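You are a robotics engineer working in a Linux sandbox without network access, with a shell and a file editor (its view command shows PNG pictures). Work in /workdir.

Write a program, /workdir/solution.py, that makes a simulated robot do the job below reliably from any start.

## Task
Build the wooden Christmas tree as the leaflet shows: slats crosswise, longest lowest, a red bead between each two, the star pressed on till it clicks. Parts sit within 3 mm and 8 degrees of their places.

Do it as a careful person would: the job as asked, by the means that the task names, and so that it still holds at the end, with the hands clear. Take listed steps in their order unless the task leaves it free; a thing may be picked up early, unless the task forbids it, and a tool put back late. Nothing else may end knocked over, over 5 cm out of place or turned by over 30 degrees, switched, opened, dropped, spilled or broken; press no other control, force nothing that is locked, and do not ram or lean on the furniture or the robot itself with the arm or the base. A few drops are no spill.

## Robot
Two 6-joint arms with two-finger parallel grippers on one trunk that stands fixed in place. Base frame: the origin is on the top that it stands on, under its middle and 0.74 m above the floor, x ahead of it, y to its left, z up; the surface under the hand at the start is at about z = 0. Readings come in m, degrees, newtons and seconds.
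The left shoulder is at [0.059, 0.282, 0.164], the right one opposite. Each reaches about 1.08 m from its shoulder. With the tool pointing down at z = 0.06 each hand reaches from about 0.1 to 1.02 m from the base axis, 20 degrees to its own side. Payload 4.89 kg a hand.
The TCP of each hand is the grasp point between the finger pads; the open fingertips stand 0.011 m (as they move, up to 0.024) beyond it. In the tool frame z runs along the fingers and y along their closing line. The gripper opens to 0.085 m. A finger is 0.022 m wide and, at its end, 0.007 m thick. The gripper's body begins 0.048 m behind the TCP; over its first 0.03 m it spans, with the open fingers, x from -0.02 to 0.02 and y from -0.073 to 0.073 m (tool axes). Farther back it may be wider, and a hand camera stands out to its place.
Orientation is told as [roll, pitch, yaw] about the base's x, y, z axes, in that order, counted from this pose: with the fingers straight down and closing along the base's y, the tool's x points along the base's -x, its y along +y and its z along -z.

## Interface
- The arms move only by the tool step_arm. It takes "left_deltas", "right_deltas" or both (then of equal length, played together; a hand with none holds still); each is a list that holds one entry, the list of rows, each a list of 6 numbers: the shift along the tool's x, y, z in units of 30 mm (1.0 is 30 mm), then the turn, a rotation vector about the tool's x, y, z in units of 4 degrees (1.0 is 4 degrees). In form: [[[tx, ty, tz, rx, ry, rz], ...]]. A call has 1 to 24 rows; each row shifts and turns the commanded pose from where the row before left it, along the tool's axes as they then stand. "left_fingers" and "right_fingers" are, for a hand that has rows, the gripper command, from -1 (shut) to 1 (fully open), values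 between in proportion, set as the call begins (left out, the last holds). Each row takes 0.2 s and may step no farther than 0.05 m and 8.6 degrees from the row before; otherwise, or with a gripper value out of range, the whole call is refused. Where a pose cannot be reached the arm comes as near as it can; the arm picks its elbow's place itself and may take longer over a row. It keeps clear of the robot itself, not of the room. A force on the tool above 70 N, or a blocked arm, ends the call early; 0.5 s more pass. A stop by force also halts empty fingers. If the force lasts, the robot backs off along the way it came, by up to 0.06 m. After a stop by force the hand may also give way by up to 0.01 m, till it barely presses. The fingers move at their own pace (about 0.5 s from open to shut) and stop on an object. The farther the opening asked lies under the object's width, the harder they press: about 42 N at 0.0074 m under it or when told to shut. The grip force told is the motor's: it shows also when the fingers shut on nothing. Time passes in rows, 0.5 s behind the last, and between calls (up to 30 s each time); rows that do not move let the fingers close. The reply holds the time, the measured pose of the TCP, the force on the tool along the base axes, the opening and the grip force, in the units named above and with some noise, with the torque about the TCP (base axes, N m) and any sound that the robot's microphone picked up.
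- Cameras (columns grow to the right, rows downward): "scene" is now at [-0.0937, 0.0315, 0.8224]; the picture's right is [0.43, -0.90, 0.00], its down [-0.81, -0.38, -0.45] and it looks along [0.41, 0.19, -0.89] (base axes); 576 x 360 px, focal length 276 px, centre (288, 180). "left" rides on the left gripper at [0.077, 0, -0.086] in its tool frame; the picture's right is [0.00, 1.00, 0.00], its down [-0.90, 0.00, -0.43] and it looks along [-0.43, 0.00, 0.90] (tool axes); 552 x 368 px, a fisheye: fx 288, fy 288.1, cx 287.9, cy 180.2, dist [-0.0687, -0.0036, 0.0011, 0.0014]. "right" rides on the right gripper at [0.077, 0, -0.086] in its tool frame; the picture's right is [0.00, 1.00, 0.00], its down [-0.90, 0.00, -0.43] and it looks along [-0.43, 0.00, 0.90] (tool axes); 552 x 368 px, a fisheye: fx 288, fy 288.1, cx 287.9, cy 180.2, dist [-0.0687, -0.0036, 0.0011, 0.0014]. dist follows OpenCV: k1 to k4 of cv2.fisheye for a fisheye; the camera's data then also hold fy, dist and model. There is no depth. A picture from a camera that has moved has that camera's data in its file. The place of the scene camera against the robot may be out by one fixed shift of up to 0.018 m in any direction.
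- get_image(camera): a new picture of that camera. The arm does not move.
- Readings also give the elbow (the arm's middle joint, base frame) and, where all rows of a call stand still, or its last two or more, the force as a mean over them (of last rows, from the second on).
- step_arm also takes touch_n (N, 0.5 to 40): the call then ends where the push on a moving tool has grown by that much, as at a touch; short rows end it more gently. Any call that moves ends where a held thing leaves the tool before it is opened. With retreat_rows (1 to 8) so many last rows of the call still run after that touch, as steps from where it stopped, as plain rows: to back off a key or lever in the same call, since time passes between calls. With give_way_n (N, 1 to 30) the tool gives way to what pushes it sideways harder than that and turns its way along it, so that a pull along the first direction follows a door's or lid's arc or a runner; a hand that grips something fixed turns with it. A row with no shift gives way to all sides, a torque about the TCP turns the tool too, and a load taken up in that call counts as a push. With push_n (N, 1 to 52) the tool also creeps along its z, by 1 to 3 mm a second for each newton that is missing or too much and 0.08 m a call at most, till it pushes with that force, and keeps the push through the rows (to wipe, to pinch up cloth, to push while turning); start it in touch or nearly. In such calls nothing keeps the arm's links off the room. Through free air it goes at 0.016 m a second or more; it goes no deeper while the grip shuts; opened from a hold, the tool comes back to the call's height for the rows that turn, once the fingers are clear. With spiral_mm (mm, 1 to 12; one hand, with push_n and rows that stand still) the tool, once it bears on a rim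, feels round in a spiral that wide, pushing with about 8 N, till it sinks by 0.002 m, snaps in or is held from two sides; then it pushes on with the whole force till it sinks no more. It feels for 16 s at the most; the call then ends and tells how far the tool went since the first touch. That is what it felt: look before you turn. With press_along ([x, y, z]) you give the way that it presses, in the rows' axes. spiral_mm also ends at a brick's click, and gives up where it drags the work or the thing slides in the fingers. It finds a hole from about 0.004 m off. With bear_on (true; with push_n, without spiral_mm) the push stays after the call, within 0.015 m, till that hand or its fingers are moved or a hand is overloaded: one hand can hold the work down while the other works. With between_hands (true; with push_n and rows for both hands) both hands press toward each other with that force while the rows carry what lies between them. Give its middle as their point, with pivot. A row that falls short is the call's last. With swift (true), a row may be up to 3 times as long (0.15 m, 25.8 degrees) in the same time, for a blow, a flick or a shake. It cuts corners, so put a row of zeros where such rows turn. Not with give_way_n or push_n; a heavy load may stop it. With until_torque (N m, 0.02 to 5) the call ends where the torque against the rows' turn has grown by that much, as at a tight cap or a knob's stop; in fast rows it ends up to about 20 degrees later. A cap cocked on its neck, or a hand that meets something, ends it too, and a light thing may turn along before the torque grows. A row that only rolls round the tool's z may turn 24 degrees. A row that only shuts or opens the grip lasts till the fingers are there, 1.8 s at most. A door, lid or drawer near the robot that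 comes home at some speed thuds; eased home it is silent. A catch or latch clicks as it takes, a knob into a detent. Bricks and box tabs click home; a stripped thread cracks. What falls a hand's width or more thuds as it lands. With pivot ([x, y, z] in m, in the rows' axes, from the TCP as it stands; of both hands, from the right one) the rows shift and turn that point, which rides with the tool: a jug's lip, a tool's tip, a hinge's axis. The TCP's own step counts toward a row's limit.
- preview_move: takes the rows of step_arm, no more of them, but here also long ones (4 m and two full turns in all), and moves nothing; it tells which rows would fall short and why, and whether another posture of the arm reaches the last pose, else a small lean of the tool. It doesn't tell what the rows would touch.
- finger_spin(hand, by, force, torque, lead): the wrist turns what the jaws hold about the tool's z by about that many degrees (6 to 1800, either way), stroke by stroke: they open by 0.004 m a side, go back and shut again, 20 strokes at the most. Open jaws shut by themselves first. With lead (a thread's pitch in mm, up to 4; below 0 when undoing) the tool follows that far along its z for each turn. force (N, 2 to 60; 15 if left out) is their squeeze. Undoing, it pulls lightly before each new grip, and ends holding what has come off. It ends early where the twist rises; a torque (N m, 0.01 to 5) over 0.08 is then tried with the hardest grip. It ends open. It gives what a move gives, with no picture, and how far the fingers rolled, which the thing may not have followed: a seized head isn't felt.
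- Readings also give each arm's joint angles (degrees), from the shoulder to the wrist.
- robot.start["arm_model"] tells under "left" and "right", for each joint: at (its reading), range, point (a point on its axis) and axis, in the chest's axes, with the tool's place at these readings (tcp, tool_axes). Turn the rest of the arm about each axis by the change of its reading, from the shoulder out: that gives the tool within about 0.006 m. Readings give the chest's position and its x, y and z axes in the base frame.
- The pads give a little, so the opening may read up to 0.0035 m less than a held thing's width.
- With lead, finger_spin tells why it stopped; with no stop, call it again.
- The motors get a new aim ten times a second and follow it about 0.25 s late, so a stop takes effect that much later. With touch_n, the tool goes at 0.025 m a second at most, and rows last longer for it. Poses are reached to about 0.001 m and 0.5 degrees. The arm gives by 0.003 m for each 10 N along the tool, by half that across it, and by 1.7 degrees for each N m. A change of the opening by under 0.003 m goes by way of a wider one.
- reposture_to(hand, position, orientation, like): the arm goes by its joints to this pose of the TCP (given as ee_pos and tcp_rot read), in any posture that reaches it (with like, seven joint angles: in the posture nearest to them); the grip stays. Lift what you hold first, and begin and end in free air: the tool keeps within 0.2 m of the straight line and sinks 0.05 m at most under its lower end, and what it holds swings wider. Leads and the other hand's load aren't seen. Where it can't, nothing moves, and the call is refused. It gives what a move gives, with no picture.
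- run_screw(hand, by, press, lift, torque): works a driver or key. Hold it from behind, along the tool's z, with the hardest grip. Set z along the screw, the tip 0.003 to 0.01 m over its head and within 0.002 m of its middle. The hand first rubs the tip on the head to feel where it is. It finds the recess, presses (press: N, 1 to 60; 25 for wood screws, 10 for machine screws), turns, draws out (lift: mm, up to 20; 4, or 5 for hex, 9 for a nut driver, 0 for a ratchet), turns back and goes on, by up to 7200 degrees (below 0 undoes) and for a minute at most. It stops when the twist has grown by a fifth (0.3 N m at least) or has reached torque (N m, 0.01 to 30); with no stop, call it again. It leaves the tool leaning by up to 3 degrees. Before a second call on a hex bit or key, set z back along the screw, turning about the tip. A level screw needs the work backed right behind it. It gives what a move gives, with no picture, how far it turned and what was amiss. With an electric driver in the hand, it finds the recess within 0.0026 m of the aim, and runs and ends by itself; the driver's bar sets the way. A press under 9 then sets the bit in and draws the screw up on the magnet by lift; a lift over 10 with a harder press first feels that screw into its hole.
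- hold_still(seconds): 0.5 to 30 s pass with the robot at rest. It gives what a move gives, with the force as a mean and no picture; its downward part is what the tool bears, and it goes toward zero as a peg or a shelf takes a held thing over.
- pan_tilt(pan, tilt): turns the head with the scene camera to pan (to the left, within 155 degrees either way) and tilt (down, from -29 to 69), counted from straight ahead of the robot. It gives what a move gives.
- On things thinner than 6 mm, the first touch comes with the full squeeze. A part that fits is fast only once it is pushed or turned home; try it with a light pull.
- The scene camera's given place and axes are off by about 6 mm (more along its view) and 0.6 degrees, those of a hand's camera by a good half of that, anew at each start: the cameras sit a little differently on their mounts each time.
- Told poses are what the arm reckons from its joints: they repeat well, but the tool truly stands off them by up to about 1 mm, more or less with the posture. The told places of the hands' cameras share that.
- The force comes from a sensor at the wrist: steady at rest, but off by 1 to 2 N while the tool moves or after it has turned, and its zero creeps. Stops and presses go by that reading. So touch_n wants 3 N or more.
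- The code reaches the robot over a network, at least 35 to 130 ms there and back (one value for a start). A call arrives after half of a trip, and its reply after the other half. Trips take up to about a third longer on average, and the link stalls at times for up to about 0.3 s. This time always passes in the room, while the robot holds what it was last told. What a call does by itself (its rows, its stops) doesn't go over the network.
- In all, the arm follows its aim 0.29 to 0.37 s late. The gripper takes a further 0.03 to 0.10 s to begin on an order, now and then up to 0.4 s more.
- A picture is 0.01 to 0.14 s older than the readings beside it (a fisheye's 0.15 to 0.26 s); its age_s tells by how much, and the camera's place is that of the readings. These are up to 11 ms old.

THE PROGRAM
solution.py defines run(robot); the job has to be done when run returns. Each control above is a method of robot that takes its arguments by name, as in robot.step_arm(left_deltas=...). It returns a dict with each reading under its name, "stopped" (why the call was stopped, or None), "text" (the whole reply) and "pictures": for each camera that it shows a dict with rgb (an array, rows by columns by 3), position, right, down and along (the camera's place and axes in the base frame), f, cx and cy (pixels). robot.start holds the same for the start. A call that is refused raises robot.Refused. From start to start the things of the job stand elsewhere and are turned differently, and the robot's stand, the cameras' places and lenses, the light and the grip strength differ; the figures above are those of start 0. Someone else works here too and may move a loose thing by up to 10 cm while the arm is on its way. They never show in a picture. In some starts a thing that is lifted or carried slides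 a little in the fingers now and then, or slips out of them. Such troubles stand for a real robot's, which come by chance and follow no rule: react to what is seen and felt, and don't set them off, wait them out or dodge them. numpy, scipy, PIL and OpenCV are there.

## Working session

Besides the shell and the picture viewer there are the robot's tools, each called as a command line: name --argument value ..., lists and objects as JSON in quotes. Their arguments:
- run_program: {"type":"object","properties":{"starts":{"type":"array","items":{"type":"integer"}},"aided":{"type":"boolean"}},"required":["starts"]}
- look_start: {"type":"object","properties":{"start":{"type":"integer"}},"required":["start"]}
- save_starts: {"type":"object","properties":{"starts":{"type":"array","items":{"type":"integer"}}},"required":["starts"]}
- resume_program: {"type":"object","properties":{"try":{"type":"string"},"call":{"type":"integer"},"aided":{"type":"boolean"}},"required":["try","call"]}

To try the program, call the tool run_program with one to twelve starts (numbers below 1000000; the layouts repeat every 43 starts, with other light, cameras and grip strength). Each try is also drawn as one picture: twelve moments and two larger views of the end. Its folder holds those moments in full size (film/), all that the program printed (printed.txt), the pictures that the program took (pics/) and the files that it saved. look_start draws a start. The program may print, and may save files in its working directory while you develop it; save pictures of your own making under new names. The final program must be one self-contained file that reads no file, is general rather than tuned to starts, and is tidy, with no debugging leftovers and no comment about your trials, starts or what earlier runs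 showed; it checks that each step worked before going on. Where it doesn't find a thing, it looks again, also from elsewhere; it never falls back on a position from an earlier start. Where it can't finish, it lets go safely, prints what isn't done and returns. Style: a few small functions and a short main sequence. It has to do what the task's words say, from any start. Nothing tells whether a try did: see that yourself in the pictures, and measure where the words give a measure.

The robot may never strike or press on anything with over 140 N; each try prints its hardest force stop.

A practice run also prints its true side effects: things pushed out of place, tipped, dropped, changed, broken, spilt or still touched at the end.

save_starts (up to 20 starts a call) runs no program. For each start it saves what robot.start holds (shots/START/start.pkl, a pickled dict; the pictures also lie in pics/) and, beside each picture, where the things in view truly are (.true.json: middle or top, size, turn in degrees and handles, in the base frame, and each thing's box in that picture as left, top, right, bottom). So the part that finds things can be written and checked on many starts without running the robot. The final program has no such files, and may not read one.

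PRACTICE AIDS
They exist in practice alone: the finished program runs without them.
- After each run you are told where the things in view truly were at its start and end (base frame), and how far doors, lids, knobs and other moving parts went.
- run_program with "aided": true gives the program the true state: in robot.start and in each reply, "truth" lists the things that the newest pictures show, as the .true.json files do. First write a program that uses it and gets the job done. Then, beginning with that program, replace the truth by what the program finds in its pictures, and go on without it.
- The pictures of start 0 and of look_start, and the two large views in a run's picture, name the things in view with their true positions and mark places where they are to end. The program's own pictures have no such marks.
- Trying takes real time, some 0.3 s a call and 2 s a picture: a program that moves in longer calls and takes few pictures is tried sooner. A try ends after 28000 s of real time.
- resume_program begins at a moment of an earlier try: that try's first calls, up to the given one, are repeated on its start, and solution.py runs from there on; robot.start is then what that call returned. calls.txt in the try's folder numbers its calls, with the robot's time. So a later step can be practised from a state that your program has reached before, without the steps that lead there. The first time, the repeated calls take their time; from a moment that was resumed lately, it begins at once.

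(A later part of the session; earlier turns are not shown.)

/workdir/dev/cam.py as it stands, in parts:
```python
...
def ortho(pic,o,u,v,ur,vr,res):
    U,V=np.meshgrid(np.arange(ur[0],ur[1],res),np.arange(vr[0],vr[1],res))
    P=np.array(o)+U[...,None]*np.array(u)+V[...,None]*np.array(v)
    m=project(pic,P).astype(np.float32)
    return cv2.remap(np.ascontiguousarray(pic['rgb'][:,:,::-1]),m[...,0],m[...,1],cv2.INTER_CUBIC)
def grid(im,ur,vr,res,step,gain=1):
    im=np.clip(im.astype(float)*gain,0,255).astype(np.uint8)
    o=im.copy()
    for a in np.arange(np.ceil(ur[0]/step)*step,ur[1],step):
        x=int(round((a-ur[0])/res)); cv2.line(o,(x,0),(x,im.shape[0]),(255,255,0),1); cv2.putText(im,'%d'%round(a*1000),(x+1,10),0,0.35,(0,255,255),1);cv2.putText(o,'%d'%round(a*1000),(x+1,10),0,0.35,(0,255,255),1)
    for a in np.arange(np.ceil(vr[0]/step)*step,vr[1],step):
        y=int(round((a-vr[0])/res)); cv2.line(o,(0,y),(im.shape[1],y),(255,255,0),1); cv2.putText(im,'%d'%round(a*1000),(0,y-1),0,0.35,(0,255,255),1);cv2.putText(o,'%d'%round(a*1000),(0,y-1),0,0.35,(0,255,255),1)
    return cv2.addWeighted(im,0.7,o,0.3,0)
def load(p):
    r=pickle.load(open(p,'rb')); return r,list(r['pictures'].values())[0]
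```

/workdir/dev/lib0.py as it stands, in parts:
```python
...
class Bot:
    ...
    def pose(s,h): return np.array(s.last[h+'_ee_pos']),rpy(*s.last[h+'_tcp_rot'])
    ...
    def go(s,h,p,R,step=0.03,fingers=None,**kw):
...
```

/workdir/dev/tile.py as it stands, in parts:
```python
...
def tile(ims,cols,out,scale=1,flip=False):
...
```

View /workdir/dev/a.png

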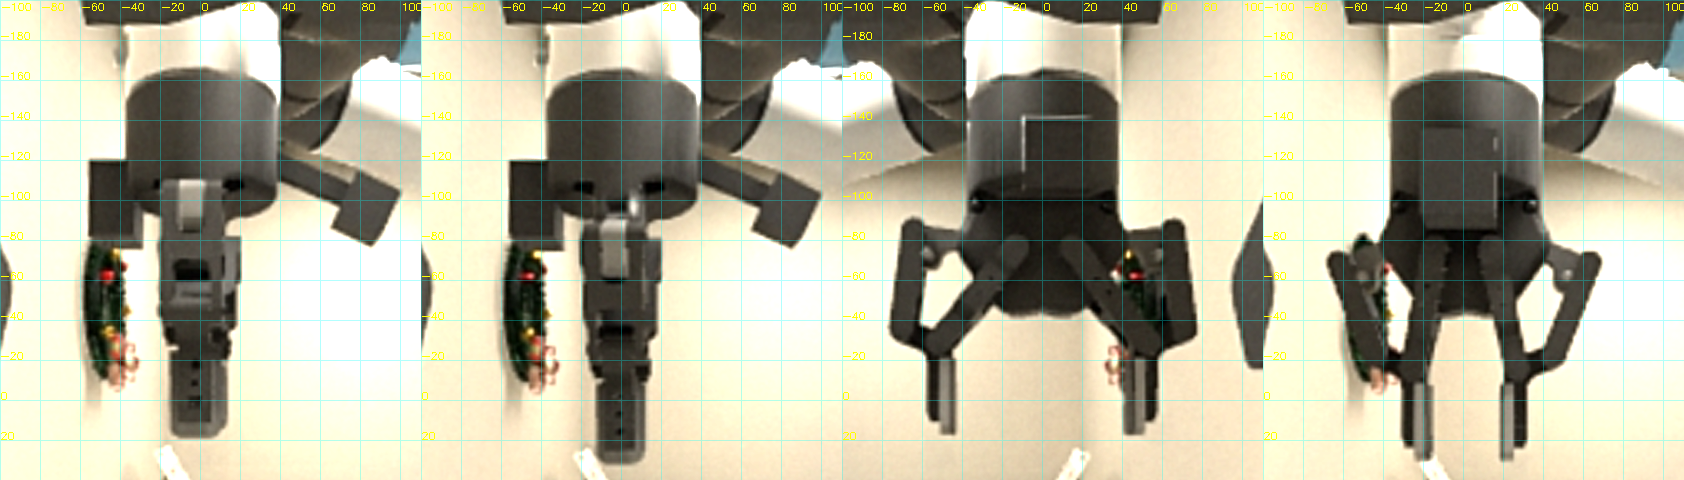

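View /workdir/dev/b.png

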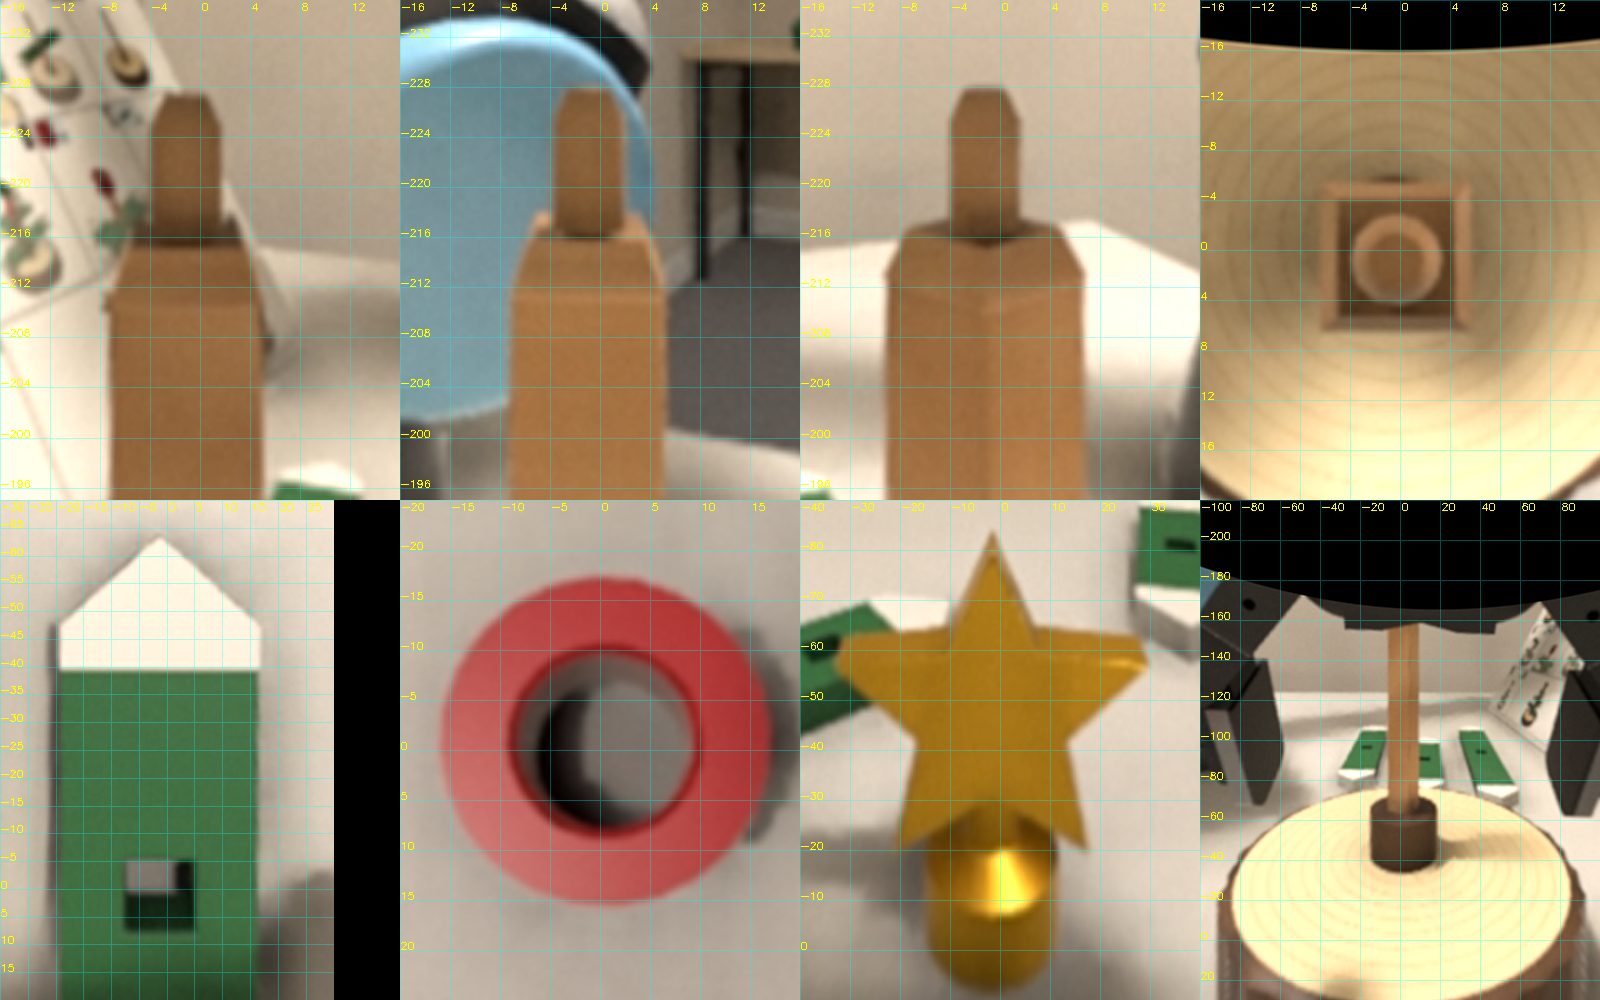

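```bash
cd /workdir; cat > dev/kin.py <<'E'
import numpy as np
from scipy.spatial.transform import Rotation as Rot
R0=np.diag([-1.,1,-1]); Z=np.array([0,0,1.])
def rpy(r,p,y): return Rot.from_euler('xyz',[r,p,y],degrees=True).as_matrix()@R0
def ik(s,p,R,flip=1):
    B=np.array([0.06,0.42*s,0.164]); t=R[:,2]; W3=p-0.242*t; d=W3-B; r=np.hypot(d[0],d[1])
    if r<0.134: return None
    ph=np.arctan2(d[1],d[0])+s*np.arcsin(0.134/r); f=np.array([np.cos(ph),np.sin(ph),0]); n=s*np.cross(f,Z)
    w=np.cross(n,t)*s*flip; w/=np.linalg.norm(w); W2=W3-0.1*w
    a,b=(W2-B)@f,W2[2]-B[2]; c=(a*a+b*b-0.425**2-0.392**2)/(2*0.425*0.392)
    if abs(c)>1: return None
    q3=np.arccos(c); q2=np.arctan2(a,b)-np.arctan2(0.392*np.sin(q3),0.425+0.392*c)
    q4=(np.degrees(q2+q3-np.arctan2(w@f,w[2]))+90+76)%360-76
    q6=np.arctan2(np.cross(-w,R[:,0])@(-s*t),-w@R[:,0])
    q=np.array([-s*np.degrees(ph),np.degrees(q2),np.degrees(q3),q4,flip*np.degrees(np.arccos(n@t)),np.degrees(q6)])
    u=np.sin(q2)*f+np.cos(q2)*Z; v=np.sin(q2+q3)*f+np.cos(q2+q3)*Z
    S=B+0.138*n; E=S+0.425*u; E2=E-0.131*n; W1=W2-0.127*n
    T=lambda x,y,z: p+R@np.array([x,y,z])
    caps=dict(base=(B-0.1*Z,B+0.02*Z,0.06),shoulder=(S-0.1*n,S+0.02*n,0.06),upper=(S,S+0.4*u,0.05),elbow=(E2+0.02*n,E2+0.14*n,0.055),
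      fore=(E2+0.01*v,E2+0.39*v,0.038),w1=(W1-0.02*n,W1+0.12*n,0.04),w2a=(W2-0.01*w,W2+0.11*w,0.04),w2b=(W3-0.02*t,W3+0.06*t,0.04),
      grip=(T(0,0,-0.17),T(0,0,-0.11),0.04),fing=(T(0,-0.055,-0.07),T(0,0.055,-0.07),0.02),fing2=(T(0,-0.055,-0.03),T(0,0.055,-0.03),0.02),tips=(T(0,-0.045,0.0),T(0,0.045,0.0),0.012),cam=(T(0.083,0,-0.095),T(0.04,0,-0.12),0.018),box=(T(-0.04,0,-0.09),T(-0.04,0,-0.11),0.02))
    return q,caps
def capdist(A,B):
    t=np.linspace(0,1,41)[:,None]; P=A[0]+t*(A[1]-A[0]); d=B[1]-B[0]
    k=np.clip((P-B[0])@d/(d@d),0,1)[:,None]
    return np.linalg.norm(P-B[0]-k*d,axis=1).min()-A[2]-B[2]
def pairs(caps):
    out={}
    for a in ['base','shoulder','upper','fore']:
        for b in ['w1','w2a','w2b','grip','fing','fing2','tips','cam','box']:
            if a=='fore' and b in('w1','w2a'): continue
            out[a+'-'+b]=capdist(caps[a],caps[b])
    return sorted(out.items(),key=lambda x:x[1])
if __name__=='__main__':
    for s,p,o in [(-1,[0.3469,0.0712,0.1177],[2.2,-29.1,88.9]),(1,[0.4505,0.4792,0.3802],[-0.2,-0.1,0]),(-1,[0.3302,-0.2331,0.092],[-0.2,-23,20.2]),(-1,[0.3641,-0.2203,0.1239],[0.4,-33.7,21.4])]:
        q,c=ik(s,np.array(p),rpy(*o)); print(q.round(1),[(k,round(v,3)) for k,v in pairs(c)[:3]])
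E
python3 dev/kin.py
cat dev/lib0.py > solution.py; cat >> solution.py <<'E'
import json,time
def run(robot):
    b=Bot(robot); rng=np.random.default_rng(0); out=[]
    b.go('right',[0.5,-0.5,0.35],rpy(0,0,0))
    b.go('left',[0.40,0.35,0.38],rpy(0,0,0))
    def row(p0,Ra,p,R): return list(map(float,np.r_[Ra.T@(p-p0)/0.03,np.degrees(Rot.from_matrix(Ra.T@R).as_rotvec())/4]))
    def batch(n):
      for i in range(n):
        p0,Ra=b.pose('left')
        a=rng.uniform(-1.4,0.6); d=np.array([np.cos(a),np.sin(a),0]); z=rng.choice([0.015,0.015,0.1,0.2,0.3])
        R=rpy(0,-rng.choice([0,15,30,40]),rng.uniform(-170,170))
        B=np.array([0.06,0.42,z]); p1=B+0.5*d; p2=B+0.03*d
        r=robot.preview_move(left_deltas=[[row(p0,Ra,p1,R),row(p1,R,p2,R)]])
        out.append(dict(p1=p1.tolist(),p2=p2.tolist(),R=R.tolist(),text=r['text'],q=b.last['left_joint angles']))
    batch(250)
    try:
        b.last=robot.reposture_to(hand='left',position=[0.40,0.35,0.38],orientation=[0,0,180],like=[-10,0,0,90,270,-90,0]); print(b.last['text'])
        batch(150)
    except Exception as e: print('refused',e)
    json.dump(out,open('prev.json','w'))
E
```

```text
[ 35.4  11.6 123.9 152.   65.6 -50.5] [('fore-w2b', np.float64(0.079)), ('fore-grip', np.float64(0.12)), ('fore-cam', np.float64(0.153))]
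[-28.6 -16.1  98.8  82.7  89.8 -28.6] [('fore-w2b', np.float64(0.085)), ('fore-grip', np.float64(0.1)), ('fore-cam', np.float64(0.117))]
[  6.4 -24.3 158.8 157.   84.8 -12.8] [('base-w1', np.float64(0.04)), ('upper-w2a', np.float64(0.042)), ('shoulder-w2a', np.float64(0.045))]
[  4.7 -22.4 159.1 169.2  80.4 -14.1] [('base-w1', np.float64(0.038)), ('upper-w2a', np.float64(0.04)), ('shoulder-w2a', np.float64(0.042))]
```

run_program --starts '[1]'

```text
start 1: the program ran to its end; ended at 31 s after 403 calls; force stops 0; side effects: none; picture: runs/005_start1/film.png
truly, at the start (base frame, m): log tree stand middle [0.342, 0.15, 0.114], turned 67.0 degrees; longest green slat middle [0.424, 0.402, 0.007], turned -91.0 degrees; red spacer bead middle [0.225, -0.002, 0.011], turned -154.0 degrees; long green slat middle [0.288, 0.421, 0.007], turned -90.0 degrees; red spacer bead middle [0.247, -0.084, 0.011], turned 177.0 degrees; middle green slat middle [0.357, 0.379, 0.007], turned -92.0 degrees; red spacer bead middle [0.49, 0.033, 0.011], turned -102.0 degrees; short green slat middle [0.482, -0.091, 0.007], turned 33.0 degrees; red spacer bead middle [0.322, -0.077, 0.011], turned -62.0 degrees; shortest green slat middle [0.457, -0.243, 0.007], turned -106.0 degrees; gold star middle [0.367, -0.219, 0.04], turned -70.0 degrees; slat tree leaflet middle [0.598, 0.479, 0.133], turned -85.0 degrees
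truly, at the end (base frame, m): log tree stand middle [0.342, 0.15, 0.114], turned 67.0 degrees; longest green slat middle [0.424, 0.402, 0.007], turned -91.0 degrees; red spacer bead middle [0.225, -0.002, 0.011], turned -154.0 degrees; long green slat middle [0.288, 0.421, 0.007], turned -90.0 degrees; red spacer bead middle [0.247, -0.084, 0.011], turned 177.0 degrees; middle green slat middle [0.357, 0.379, 0.007], turned -92.0 degrees; red spacer bead middle [0.49, 0.033, 0.011], turned -102.0 degrees; short green slat middle [0.482, -0.091, 0.007], turned 33.0 degrees; red spacer bead middle [0.322, -0.077, 0.011], turned -62.0 degrees; shortest green slat middle [0.457, -0.243, 0.007], turned -106.0 degrees; gold star middle [0.367, -0.219, 0.04], turned -70.0 degrees; slat tree leaflet middle [0.598, 0.479, 0.133], turned -85.0 degrees
go right [ 0.5  -0.5   0.35] err mm [ 0.7 -0.2  0.5] deg [ 0.2 -0.1  0. ] None F [0.0, 0.2, -0.2] gap 0.0851 t 2.6 []
go left [0.4  0.35 0.38] err mm [0.9 0.2 0.1] deg [-0.1 -0.2 -0. ] None F [0.2, -0.9, -0.9] gap 0.0851 t 4.9 []
time: 22.9
left_ee_pos: [0.4006, 0.3502, 0.3799]
left_tcp_rot: [-0.2, 0.1, -179.9]
left_ft_force: [-0.2, 0.0, -0.1]
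left_moment: [0.19, 0.03, -0.07]
left_finger_gap: 0.0851
left_finger_force: 0.1
left_joint angles: [-11.0, 4.0, 0.0, 81.0, 265.1, -90.1, -10.9]
left_elbow: [0.0912, 0.419, 0.5881]
right_ee_pos: [0.5008, -0.4998, 0.3503]
right_tcp_rot: [0.1, 0.0, 0.0]
right_ft_force: [0.0, 0.4, -0.1]
right_moment: [-0.05, 0.01, 0.01]
right_finger_gap: 0.0851
right_finger_force: 0.1
right_joint angles: [-27.7, -8.7, 0.0, 97.5, 88.8, 89.9, -27.7]
right_elbow: [0.0059, -0.384, 0.584]
chest position: [-0.0, -0.0, 0.1642]
chest axes: [[1.0, 0.0, 0.0], [0.0, 1.0, 0.0], [0.0, 0.0, 1.0]]
head pan, tilt: [14.2, 59.3]
```

```bash
cd /workdir; cat > dev/m2.py <<'E'
import sys; sys.path.insert(0,'dev')
from kin import *; import json,re,collections
D=json.load(open('runs/005_start1/prev.json'))
for d in D[:4]: print(d['text'])
C=collections.Counter(); res=[]
for i,d in enumerate(D):
    m=re.search(r'row (\d): ([^;]*); short by ([\d.]+) m and ([\d.]+) deg',d['text'])
    if not m: C[d['text'][:60]]+=1; continue
    C[m.group(1),m.group(2)]+=1
    if m.group(1)=='2' and 'row 1' not in d['text']:
        p1,p2=np.array(d['p1']),np.array(d['p2']); p=p2+(p1-p2)/0.47*float(m.group(3))
        fl=1 if i<250 else -1
        k=ik(1,p,np.array(d['R']),fl)
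        if k is None: print('none',m.group(2)); continue
        res.append((fl,m.group(2)[-12:],round(np.linalg.norm(p[:2]-[0.06,0.42]),3),p[2],m.group(4),k[0].round(),[(a,float(round(v,3))) for a,v in pairs(k[1])[:3]]))
print(C)
for r in sorted(res,key=lambda r:(r[0],r[1],r[6][0][0],r[6][0][1]))[::4]: print(*r)
E
python3 dev/m2.py
```

```text
left hand would fall short: row 2 (row 2: joint 6 at its end (1 is at the shoulder); short by 0.271 m and 1.0 degrees; no clear posture reaches the last pose from here)
left hand would fall short: row 1, 2 (row 1: joint 6 at its end (1 is at the shoulder); short by 0.072 m and 17.0 degrees; no clear posture reaches the last pose from here)
left hand would fall short: row 2 (row 2: the arm can't take that pose from this posture; short by 0.203 m and 0.0 degrees; no clear posture reaches the last pose from here; it does with the tool turned by [12.0, -8.0, 5.0] degrees about the base axes)
left hand would fall short: row 1, 2 (row 1: joint 6 at its end (1 is at the shoulder); short by 0.072 m and 25.0 degrees; no clear posture reaches the last pose from here)
none the arm can't take that pose from this posture
none the arm can't take that pose from this posture
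none the arm can't take that pose from this posture
none the arm can't take that pose from this posture
none the arm can't take that pose from this posture
none the arm can't take that pose from this posture
none the arm can't take that pose from this posture
none the arm can't take that pose from this posture
none the arm can't take that pose from this posture
none the arm can't take that pose from this posture
none the arm can't take that pose from this posture
none the arm can't take that pose from this posture
none joint 6 at its end (1 is at the shoulder)
none the arm can't take that pose from this posture
none the arm can't take that pose from this posture
none the arm can't take that pose from this posture
none the arm can't take that pose from this posture
none the arm can't take that pose from this posture
Counter({('2', "the arm would meet the robot's body"): 175, ('1', 'joint 4 at its end (1 is at the shoulder)'): 121, ('2', 'joint 6 at its end (1 is at the shoulder)'): 31, ('2', "the arm can't take that pose from this posture"): 27, ('2', 'joint 4 at its end (1 is at the shoulder)'): 19, ('1', 'joint 6 at its end (1 is at the shoulder)'): 17, 'every row is in reach': 8, ('1', 'the arm would meet the other arm'): 2})
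-1 he shoulder) 0.452 0.3 0.0 [  49.   26.   74.  273. -129.  -79.] [('fore-grip', 0.024), ('fore-w2b', 0.025), ('fore-box', 0.026)]
-1 he shoulder) 0.449 0.3 0.0 [ -10.   21.   73.  273. -105.  -87.] [('fore-w2b', 0.046), ('fore-grip', 0.054), ('fore-box', 0.076)]
-1 he shoulder) 0.431 0.015 0.0 [  17.   57.   75.  273. -102.  -15.] [('fore-w2b', 0.047), ('fore-grip', 0.057), ('fore-box', 0.103)]
-1 he shoulder) 0.453 0.3 0.0 [ 41.  19.  74. 273. -90. 165.] [('fore-w2b', 0.049), ('fore-grip', 0.071), ('fore-cam', 0.118)]
-1 he shoulder) 0.452 0.3 0.0 [  61.   19.   74.  273.  -90. -105.] [('fore-w2b', 0.049), ('fore-grip', 0.071), ('fore-box', 0.105)]
-1 robot's body 0.086 0.3 0.0 [ -41.  -21.  125.  257. -103.  -23.] [('upper-tips', -0.002), ('upper-fing2', 0.006), ('upper-fing', 0.035)]
-1 this posture 0.073 0.3 0.0 [ -28.  -40.  124.  263. -105.  -90.] [('upper-fing2', 0.027), ('upper-tips', 0.031), ('fore-w2b', 0.042)]
1 he shoulder) 0.228 0.3 0.0 [ -48.  -19.  112.   52.   87. -176.] [('fore-w2b', 0.085), ('fore-grip', 0.102), ('fore-box', 0.139)]
1 he shoulder) 0.226 0.1 0.0 [ -66.   -9.  136.   87.   87. -176.] [('fore-w2b', 0.085), ('fore-grip', 0.103), ('shoulder-tips', 0.106)]
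1 he shoulder) 0.229 0.2 0.0 [ -50.  -23.  127.   74.   88. -176.] [('fore-w2b', 0.085), ('fore-grip', 0.102), ('shoulder-tips', 0.106)]
1 he shoulder) 0.168 0.015 0.0 [ -32.  -10.  154.  104.   86. -176.] [('shoulder-box', 0.037), ('upper-box', 0.047), ('base-fing2', 0.052)]
1 he shoulder) 0.173 0.2 0.0 [ -52.  -49.  137.   72.   89. -176.] [('shoulder-tips', 0.035), ('shoulder-fing2', 0.046), ('upper-tips', 0.048)]
1 he shoulder) 0.152 0.3 0.0 [-110.  -59.  122.   33.   88. -176.] [('upper-tips', 0.03), ('upper-fing2', 0.052), ('shoulder-tips', 0.071)]
1 he shoulder) 0.146 0.3 0.0 [ -98.  -49.  122.   43.   88. -176.] [('upper-tips', 0.055), ('shoulder-tips', 0.065), ('upper-fing2', 0.076)]
1 robot's body 0.137 0.2 0.0 [ 34. -55. 144.  87. 120.  94.] [('base-fing2', 0.018), ('base-tips', 0.022), ('shoulder-fing2', 0.023)]
1 robot's body 0.098 0.015 0.0 [-22. -13. 158. 112. 114. 148.] [('base-tips', 0.034), ('base-fing2', 0.036), ('base-box', 0.044)]
1 robot's body 0.219 0.015 0.0 [ -77.  -21.  159.  112.   75. -152.] [('base-w1', 0.038), ('shoulder-box', 0.041), ('upper-w2a', 0.043)]
1 robot's body 0.221 0.015 0.0 [ -62.  -22.  159.  123.   83. -153.] [('base-w1', 0.039), ('upper-w2a', 0.042), ('shoulder-w2a', 0.047)]
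1 robot's body 0.262 0.015 0.0 [ -81.  -17.  159.  122.   68. -134.] [('base-w1', 0.039), ('upper-w2a', 0.041), ('shoulder-w2a', 0.046)]
1 robot's body 0.264 0.015 0.0 [ -61.  -17.  159.  134.   77. -121.] [('base-w1', 0.041), ('upper-w2a', 0.042), ('shoulder-w2a', 0.047)]
1 robot's body 0.277 0.015 0.0 [ -65.  -14.  159.  127.   66. -128.] [('base-w1', 0.042), ('upper-w2a', 0.042), ('shoulder-w2a', 0.047)]
1 robot's body 0.162 0.3 0.0 [-62. -59. 125.  66.  90.   3.] [('fore-w2b', 0.085), ('shoulder-tips', 0.09), ('base-tips', 0.099)]
1 robot's body 0.193 0.015 0.0 [ -33.  -22.  159.  108.   81. -163.] [('shoulder-box', 0.027), ('upper-box', 0.041), ('base-w1', 0.042)]
1 robot's body 0.177 0.015 0.0 [  -7.  -12.  156.  104.   83. -171.] [('shoulder-box', 0.028), ('upper-box', 0.04), ('shoulder-grip', 0.051)]
1 robot's body 0.103 0.015 0.0 [-17. -12. 156. 108. 108. 158.] [('shoulder-box', 0.04), ('base-tips', 0.041), ('base-fing2', 0.044)]
1 robot's body 0.221 0.1 0.0 [ 27. -44. 153. 109.  90.   4.] [('shoulder-cam', 0.02), ('upper-cam', 0.03), ('base-w1', 0.075)]
1 robot's body 0.152 0.2 0.0 [ -7. -75. 150.  97. 112.  43.] [('shoulder-cam', 0.022), ('base-fing2', 0.025), ('upper-cam', 0.033)]
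1 robot's body 0.299 0.2 0.0 [  6. -73. 157. 116.  66. -33.] [('shoulder-cam', 0.028), ('upper-cam', 0.039), ('base-w1', 0.048)]
1 robot's body 0.136 0.1 0.0 [ 14. -41. 154. 101. 118. 114.] [('shoulder-fing', 0.016), ('shoulder-fing2', 0.016), ('base-fing2', 0.024)]
1 robot's body 0.249 0.1 0.0 [-39. -53. 157. 107.  75. -76.] [('shoulder-fing', 0.023), ('shoulder-fing2', 0.034), ('upper-fing', 0.041)]
1 robot's body 0.248 0.1 0.0 [ -39.  -45.  153.  104.   76. -107.] [('shoulder-fing', 0.027), ('shoulder-fing2', 0.03), ('upper-fing', 0.039)]
1 robot's body 0.208 0.1 0.0 [-14. -49. 154. 105.  90. -60.] [('shoulder-fing', 0.032), ('shoulder-fing2', 0.037), ('shoulder-cam', 0.043)]
1 robot's body 0.221 0.2 0.0 [-91. -67. 143.  80.  76. -73.] [('shoulder-fing2', 0.014), ('shoulder-tips', 0.015), ('upper-fing2', 0.035)]
1 robot's body 0.131 0.1 0.0 [ 25. -31. 153.  99. 124. 126.] [('shoulder-fing2', 0.021), ('base-fing2', 0.021), ('base-tips', 0.022)]
1 robot's body 0.265 0.1 0.0 [   9.  -25.  148.   90.   65. -146.] [('shoulder-fing2', 0.027), ('shoulder-fing', 0.035), ('upper-fing2', 0.043)]
1 robot's body 0.186 0.2 0.0 [ 26. -58. 140.  82.  90.  51.] [('shoulder-fing2', 0.029), ('shoulder-tips', 0.029), ('upper-tips', 0.044)]
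1 robot's body 0.187 0.2 0.0 [  6. -79. 144.  77.  83. -29.] [('shoulder-tips', 0.015), ('shoulder-fing2', 0.017), ('shoulder-cam', 0.028)]
1 robot's body 0.165 0.2 0.0 [-19. -81. 144.  78.  89.  -5.] [('shoulder-tips', 0.022), ('shoulder-fing2', 0.022), ('shoulder-cam', 0.029)]
1 robot's body 0.152 0.2 0.0 [-16. -50. 138.  78. 101. 131.] [('shoulder-tips', 0.026), ('shoulder-fing2', 0.03), ('upper-tips', 0.038)]
1 robot's body 0.153 0.2 0.0 [-37. -49. 138.  78. 101. 134.] [('shoulder-tips', 0.027), ('shoulder-fing2', 0.031), ('upper-tips', 0.039)]
1 robot's body 0.212 0.2 0.0 [   6.  -48.  137.   77.   81. -144.] [('shoulder-tips', 0.031), ('shoulder-fing2', 0.037), ('upper-tips', 0.041)]
1 robot's body 0.371 0.015 0.0 [-31.  32. 160. 229. 107.  21.] [('shoulder-w2a', 0.041), ('upper-w2a', 0.043), ('base-w1', 0.046)]
1 robot's body 0.384 0.015 0.0 [ 16.  33. 160. 231. 101.  13.] [('shoulder-w2a', 0.043), ('upper-w2a', 0.044), ('base-w1', 0.047)]
1 robot's body 0.352 0.015 0.0 [ 41.  17. 159. 201. 106.  29.] [('shoulder-w2a', 0.045), ('upper-w2a', 0.045), ('upper-w1', 0.053)]
1 robot's body 0.382 0.015 0.0 [-83.  10. 160. 171.  50. -87.] [('upper-w2a', 0.036), ('shoulder-w2a', 0.038), ('base-w1', 0.044)]
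1 robot's body 0.275 0.015 0.0 [-14.  -6. 160. 162. 103.  57.] [('upper-w2a', 0.037), ('shoulder-w2a', 0.039), ('base-w1', 0.04)]
1 robot's body 0.368 0.015 0.0 [ 26.   4. 160. 172.  61. -75.] [('upper-w2a', 0.038), ('shoulder-w2a', 0.039), ('base-w1', 0.044)]
1 robot's body 0.287 0.1 0.0 [-32. -12. 159. 168. 125.  56.] [('upper-w2a', 0.039), ('base-w1', 0.04), ('shoulder-w2a', 0.04)]
1 robot's body 0.247 0.015 0.0 [-41. -10. 159. 152. 105.  82.] [('upper-w2a', 0.04), ('base-w1', 0.042), ('shoulder-w2a', 0.043)]
1 robot's body 0.283 0.015 0.0 [ 64.  16. 159. 185. 129.  74.] [('upper-w2a', 0.042), ('shoulder-w2a', 0.042), ('upper-w1', 0.051)]
1 robot's body 0.259 0.015 0.0 [-58. -15. 159. 144.  90.  20.] [('upper-w2a', 0.042), ('base-w1', 0.042), ('shoulder-w2a', 0.045)]
1 robot's body 0.224 0.015 0.0 [-39. -13. 159. 143. 105. 102.] [('upper-w2a', 0.042), ('base-w1', 0.043), ('shoulder-w2a', 0.046)]
1 robot's body 0.164 0.015 0.0 [ 53. -12. 159. 131. 116. 123.] [('upper-w2a', 0.042), ('base-w1', 0.042), ('shoulder-w2a', 0.047)]
1 robot's body 0.328 0.015 0.0 [ -75.   -3.  159.  138.   54. -118.] [('upper-w2a', 0.042), ('base-w1', 0.046), ('shoulder-w2a', 0.046)]
1 robot's body 0.259 0.015 0.0 [-10. -15. 159. 144.  90.  86.] [('upper-w2a', 0.042), ('base-w1', 0.042), ('shoulder-w2a', 0.045)]
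1 robot's body 0.321 0.015 0.0 [ 31.  12. 159. 190. 113.  49.] [('upper-w2a', 0.043), ('shoulder-w2a', 0.044), ('base-w1', 0.051)]
1 robot's body 0.397 0.015 0.0 [ 33.  15. 159. 197.  70. -38.] [('upper-w2a', 0.044), ('shoulder-w2a', 0.044), ('upper-w1', 0.052)]
1 this posture 0.262 0.3 0.0 [-60. -79. 141.  96.  69. -28.] [('fore-w2b', 0.08), ('shoulder-cam', 0.082), ('upper-cam', 0.092)]
1 this posture 0.134 0.3 0.0 [-55. -72. 123.  51.  90.  94.] [('upper-tips', 0.054), ('shoulder-tips', 0.064), ('upper-fing2', 0.071)]
```

```bash
cd /workdir; cat >> dev/cam.py <<'E'
def ray(pic,uv):
    uv=np.atleast_2d(np.array(uv,float)); Rc=np.array([pic['right'],pic['down'],pic['along']],float)
    x=(uv[:,0]-pic['cx'])/pic['f']; y=(uv[:,1]-pic['cy'])/pic.get('fy',pic['f'])
    if 'dist' not in pic: return np.c_[x,y,np.ones(len(x))]@Rc
    d=np.hypot(x,y)+1e-12; t=d.copy(); k=pic['dist']
    for _ in range(10): t2=t*t; t=d/(1+t2*(k[0]+t2*(k[1]+t2*(k[2]+t2*k[3]))))
    return np.c_[np.sin(t)*x/d,np.sin(t)*y/d,np.cos(t)]@Rc
E
cat > dev/m3.py <<'E'
import sys; sys.path.insert(0,'dev')
from cam import *; from tile import tile
from scipy.optimize import minimize
R='runs/003_start1/'
pics=[load(R+'leaf%d.pkl'%i)[1] for i in range(7)]
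c=np.array([0.598,0.479,0]); a=np.radians(-85); u=np.array([np.cos(a),np.sin(a),0]); b=np.array([-u[1],u[0],0])
def view(p,off,lean,res=0.002,ur=(-0.23,0.23),vr=(-0.33,0.02)):
    v=-(np.sin(lean)*b+np.cos(lean)*np.array([0,0,1]))
    return ortho(p,c+off*b,u,v,ur,vr,res)
def cost(x):
    V=[cv2.cvtColor(view(p,*x,ur=(-0.2,0.2),vr=(-0.26,-0.02)),cv2.COLOR_BGR2GRAY).astype(np.float32) for p in pics]
    H=[np.clip(v-cv2.medianBlur(v.astype(np.uint8),15),-60,10) for v in V]
    return -sum((H[0]*h).mean() for h in H[1:])
best=min(((cost((o,l)),o,l) for o in np.arange(-0.1,-0.05,0.005) for l in np.radians(np.arange(15,40,2))))
r=minimize(cost,best[1:],method='Nelder-Mead'); print(best,r.x,np.degrees(r.x[1]))
ur=(-0.23,0.23); vr=(-0.33,0.02)
ims=[grid(view(p,*r.x,res=0.0007),ur,vr,0.0007,0.02,1.4) for p in (pics[0],pics[3])]
r_,p=load('runs/004_start1/side1.pkl')
ims.append(grid(ortho(p,c+0.21*u,b,[0,0,-1],(-0.15,0.25),(-0.3,0.04),0.0007),(-0.15,0.25),(-0.3,0.04),0.0007,0.02,1.2))
import json
S=[]
for s in [1,2,8,18,7,16]:
    d=pickle.load(open(f'shots/{s}/start.pkl','rb')); ur=(-0.7,1.0); vr=(-1.0,0.3)
    im=grid(ortho(d['pictures']['scene'],[0,0,0],[0,1,0],[-1,0,0],ur,vr,0.0026),ur,vr,0.0026,0.1,1.2)
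    t=[t for t in json.load(open(f'shots/{s}/pics/000_scene.true.json'))['things'] if 'leaf' in t['name']][0]
    a=np.radians(t['yaw']); uu=np.array([np.cos(a),np.sin(a)]); bb=np.array([-uu[1],uu[0]])
    P=np.array([np.array(t['centre'][:2])+i*0.21*uu+j*0.0965*bb for i,j in[(-1,-1),(1,-1),(1,1),(-1,1)]])
    cv2.polylines(im,[np.int32(np.c_[(P[:,1]-ur[0])/0.0026,(-P[:,0]-vr[0])/0.0026])],True,(0,0,255))
    S.append(im)
tile(ims+S[:3],3,'dev/a.png',0.9)
E
python3 dev/m3.py
```

```text
(np.float32(-1342.3226), np.float64(-0.1), np.float64(0.5061454830783556)) [-0.10433014  0.53995981] 30.937417992024038
```

View /workdir/dev/a.png

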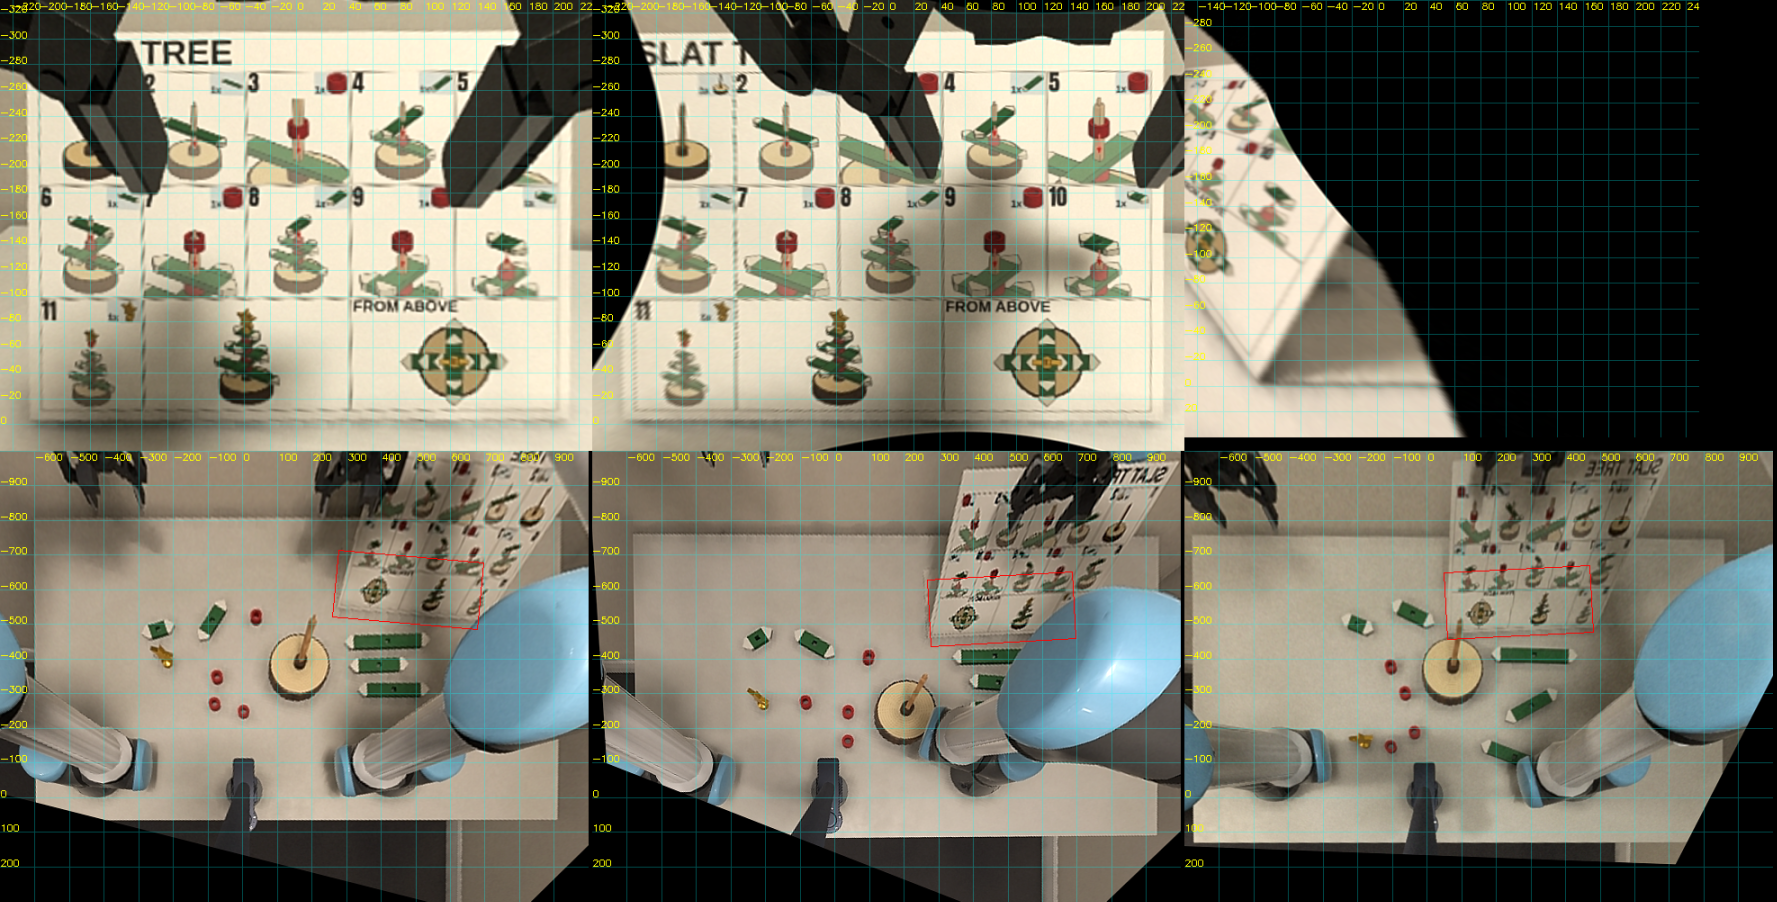

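```bash
cd /workdir; cat > dev/m4.py <<'E'
import sys; sys.path.insert(0,'dev')
from cam import *; from tile import tile
np.set_printoptions(suppress=True,precision=2,linewidth=200)
ims=[]
for s in range(20):
    d=pickle.load(open(f'shots/{s}/start.pkl','rb'))
    o=[]
    for h in('left','right'):
        p=d['pictures'][h]; R=rpy(*d[h+'_tcp_rot']); t=R.T@(p['position']-d[h+'_ee_pos']); Rc=R.T@np.array([p['right'],p['down'],p['along']]).T
        o.append((t*1000,Rot.from_matrix(Rc@np.array([[0,1,0],[-0.9,0,-0.43],[-0.43,0,0.9]])).as_rotvec(degrees=True),p['f'],p['cx'],p['cy'],p['rgb'].shape[1]))
        if s<6: ims.append(p['rgb'][190:,:,::-1])
    if s<8: print(s,*o[0],'|',*o[1])
tile(ims,3,'dev/a.png')
p=pickle.load(open(f'shots/1/start.pkl','rb'))['pictures']['right']['rgb'][205:,270:520,::-1]
a=cv2.imread('dev/a.png'); b=cv2.resize(np.uint8(255*(p/255.)**0.6),None,fx=4,fy=4,interpolation=cv2.INTER_CUBIC)
tile([a,b],1,'dev/a.png')
E
python3 dev/m4.py
```

```text
0 [ 76.95   0.23 -86.87] [ 0.05  0.06 -0.01] 288.0 287.9 180.2 552 | [ 76.35   1.47 -86.37] [-0.03  0.12 -0.08] 288.0 287.9 180.2 552
1 [ 76.7   0.1 -86.7] [0.08 0.1  0.08] 288.0 287.9 180.2 552 | [ 75.5   -0.15 -86.2 ] [0.1  0.12 0.04] 288.0 287.9 180.2 552
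2 [ 76.5   0.1 -86.9] [ 0.11  0.12 -0.02] 288.0 287.9 180.2 552 | [ 76.3  -1.1 -86.1] [0.07 0.06 0.02] 288.0 287.9 180.2 552
3 [ 77.1    0.33 -86.8 ] [0.02 0.04 0.06] 288.0 287.9 180.2 552 | [ 77.3   1.  -86.5] [ 0.02  0.11 -0.03] 288.0 287.9 180.2 552
4 [ 76.95  -0.1  -86.53] [-0.02  0.1  -0.02] 288.0 287.9 180.2 552 | [ 77.9   0.4 -86.3] [ 0.01  0.02 -0.04] 288.0 287.9 180.2 552
5 [ 76.4    0.25 -86.8 ] [ 0.01  0.03 -0.06] 288.0 287.9 180.2 552 | [ 75.8   0.3 -86.1] [-0.05 -0.01 -0.03] 288.0 287.9 180.2 552
6 [ 76.5   0.1 -86.6] [ 0.01 -0.01  0.03] 288.0 287.9 180.2 552 | [ 75.7   -0.27 -86.1 ] [-0.05 -0.03  0.07] 288.0 287.9 180.2 552
7 [ 76.65   0.1  -86.73] [0.02 0.11 0.03] 288.0 287.9 180.2 552 | [ 76.8   -1.43 -86.4 ] [-0.03  0.05  0.03] 288.0 287.9 180.2 552
```

View /workdir/dev/a.png

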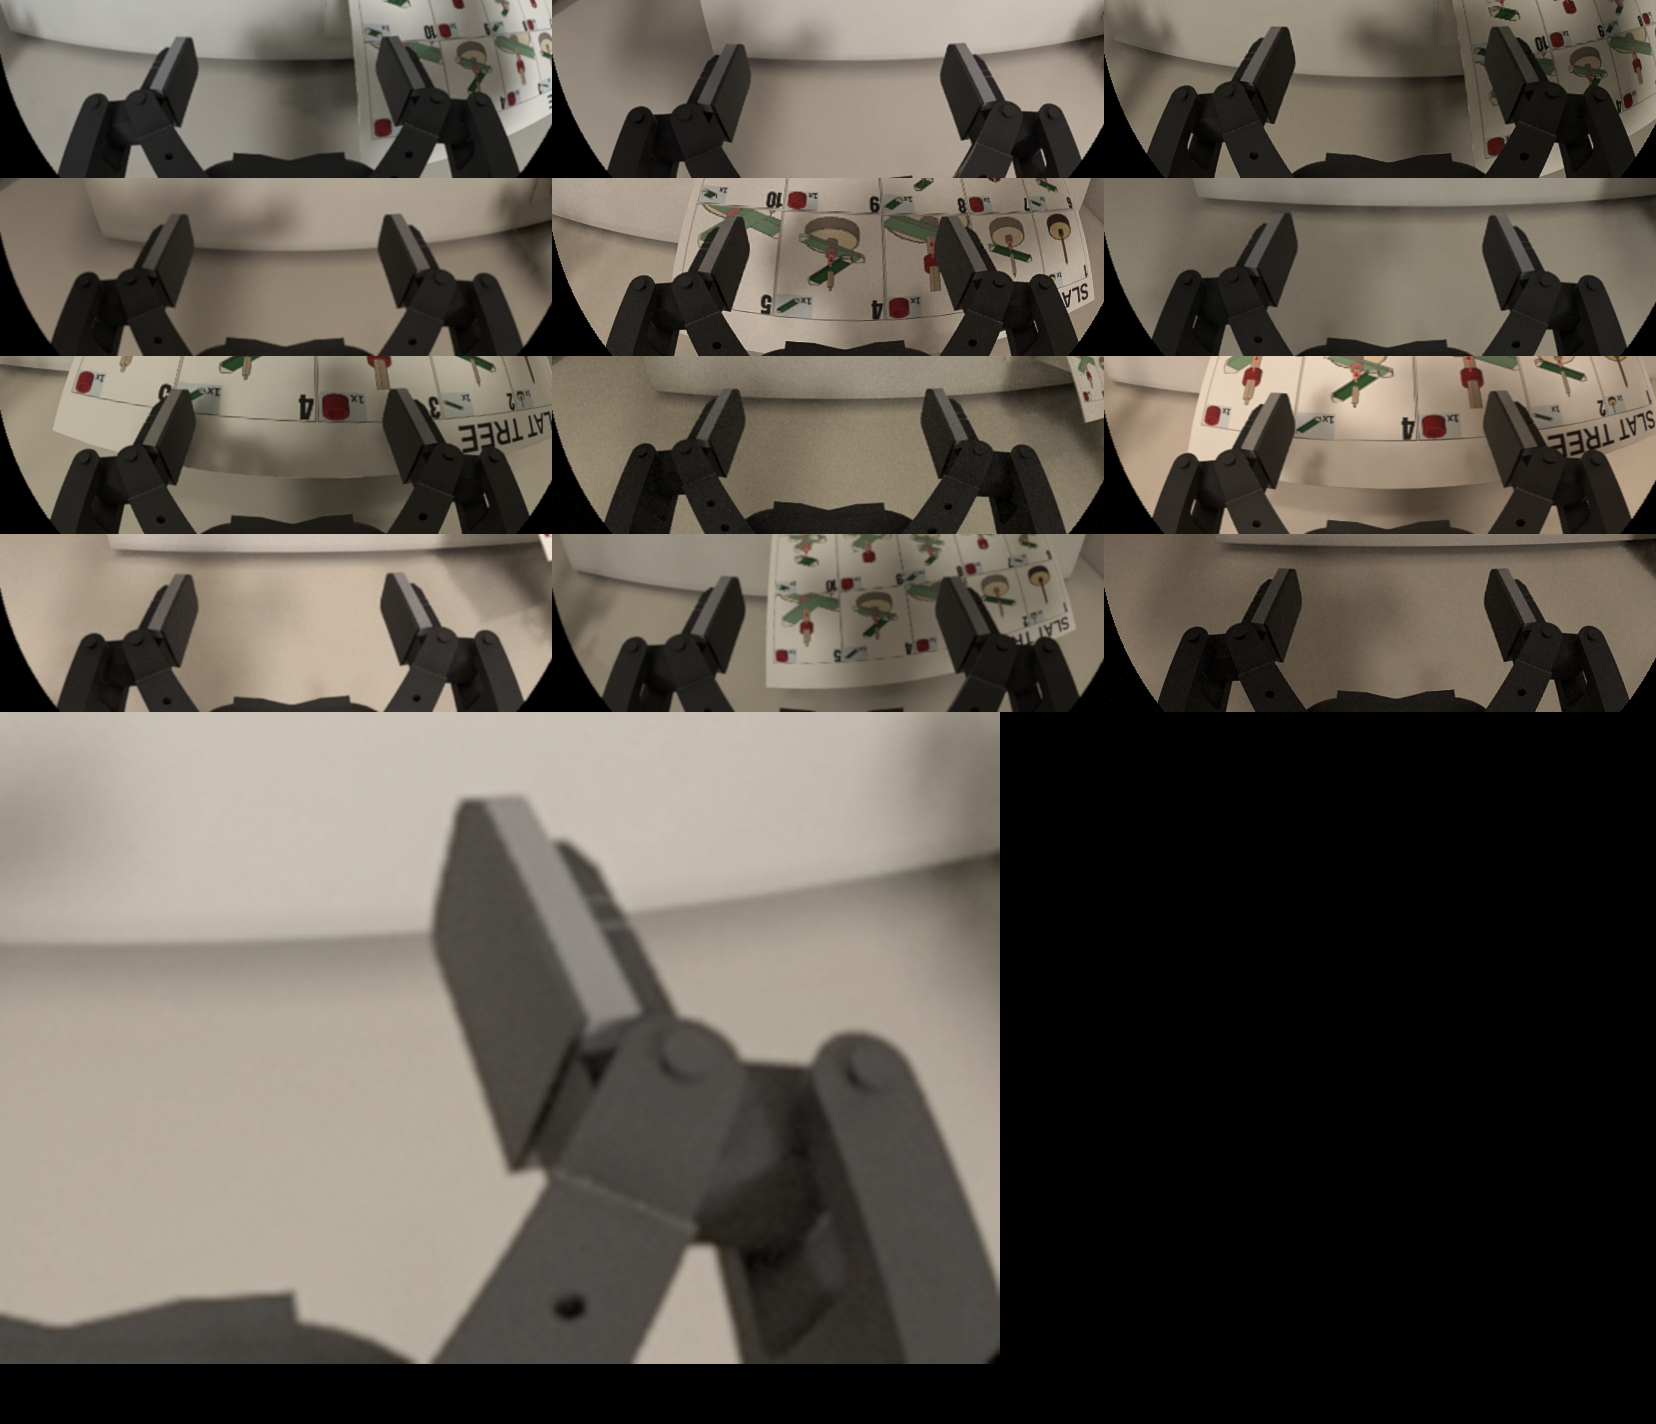

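```bash
cd /workdir; cat > dev/m5.py <<'E'
import sys; sys.path.insert(0,'dev')
from cam import *; import re,json,glob
np.set_printoptions(suppress=True,precision=2,linewidth=200)
R='runs/004_start1/'
L=[l for l in open(R+'printed.txt') if l.startswith('go right')]
S=np.array([0.342,0.15,0])
for i,yaw in enumerate([67,112,157,22,-23]):
    d=np.array([np.cos(np.radians(yaw)),np.sin(np.radians(yaw)),0])
    for n,p,Rt in [('side',S+[0,0,.21]+0.03*d,rpy(0,-35,yaw)),('top',S+[0,0,.2]+0.077*d,rpy(0,0,yaw))]:
        for l in L:
            v=[np.array(x.split(),float) for x in re.findall(r'\[([^\],]*)\]',l)[:3]]
            if np.abs(v[0]-p).max()<2e-4:
                pic=load(R+n+'%d.pkl'%i)[1]; Rm=Rot.from_rotvec(v[2],degrees=True).as_matrix()@Rt
                print(n,yaw,1000*Rm.T@(pic['position']-v[0]-v[1]/1000),Rot.from_matrix(Rm.T@np.array([pic['right'],pic['down'],pic['along']]).T@np.array([[0,1,0],[-0.9,0,-0.43],[-0.43,0,0.9]])).as_rotvec(degrees=True))
E
python3 dev/m5.py
```

```text
side 67 [ 76.49  -0.99 -85.67] [-0.06  0.11  0.07]
top 67 [ 76.3   -1.13 -86.41] [-0.02  0.08 -0.  ]
side 112 [ 77.27  -1.52 -86.59] [-0.05  0.06  0.08]
top 112 [ 77.59  -1.31 -86.07] [-0.1   0.04  0.06]
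side 157 [ 77.72  -0.32 -87.14] [-0.05 -0.01  0.07]
top 157 [ 78.22  -0.29 -86.39] [-0.11  0.05  0.08]
side 22 [ 75.87  -0.53 -85.48] [ 0.09  0.04 -0.02]
top 22 [ 75.55  -0.95 -86.49] [-0.03  0.13  0.02]
side -23 [ 75.78   0.54 -85.67] [ 0.08  0.05 -0.07]
top -23 [ 75.57   0.48 -86.17] [0.04 0.07 0.06]
```

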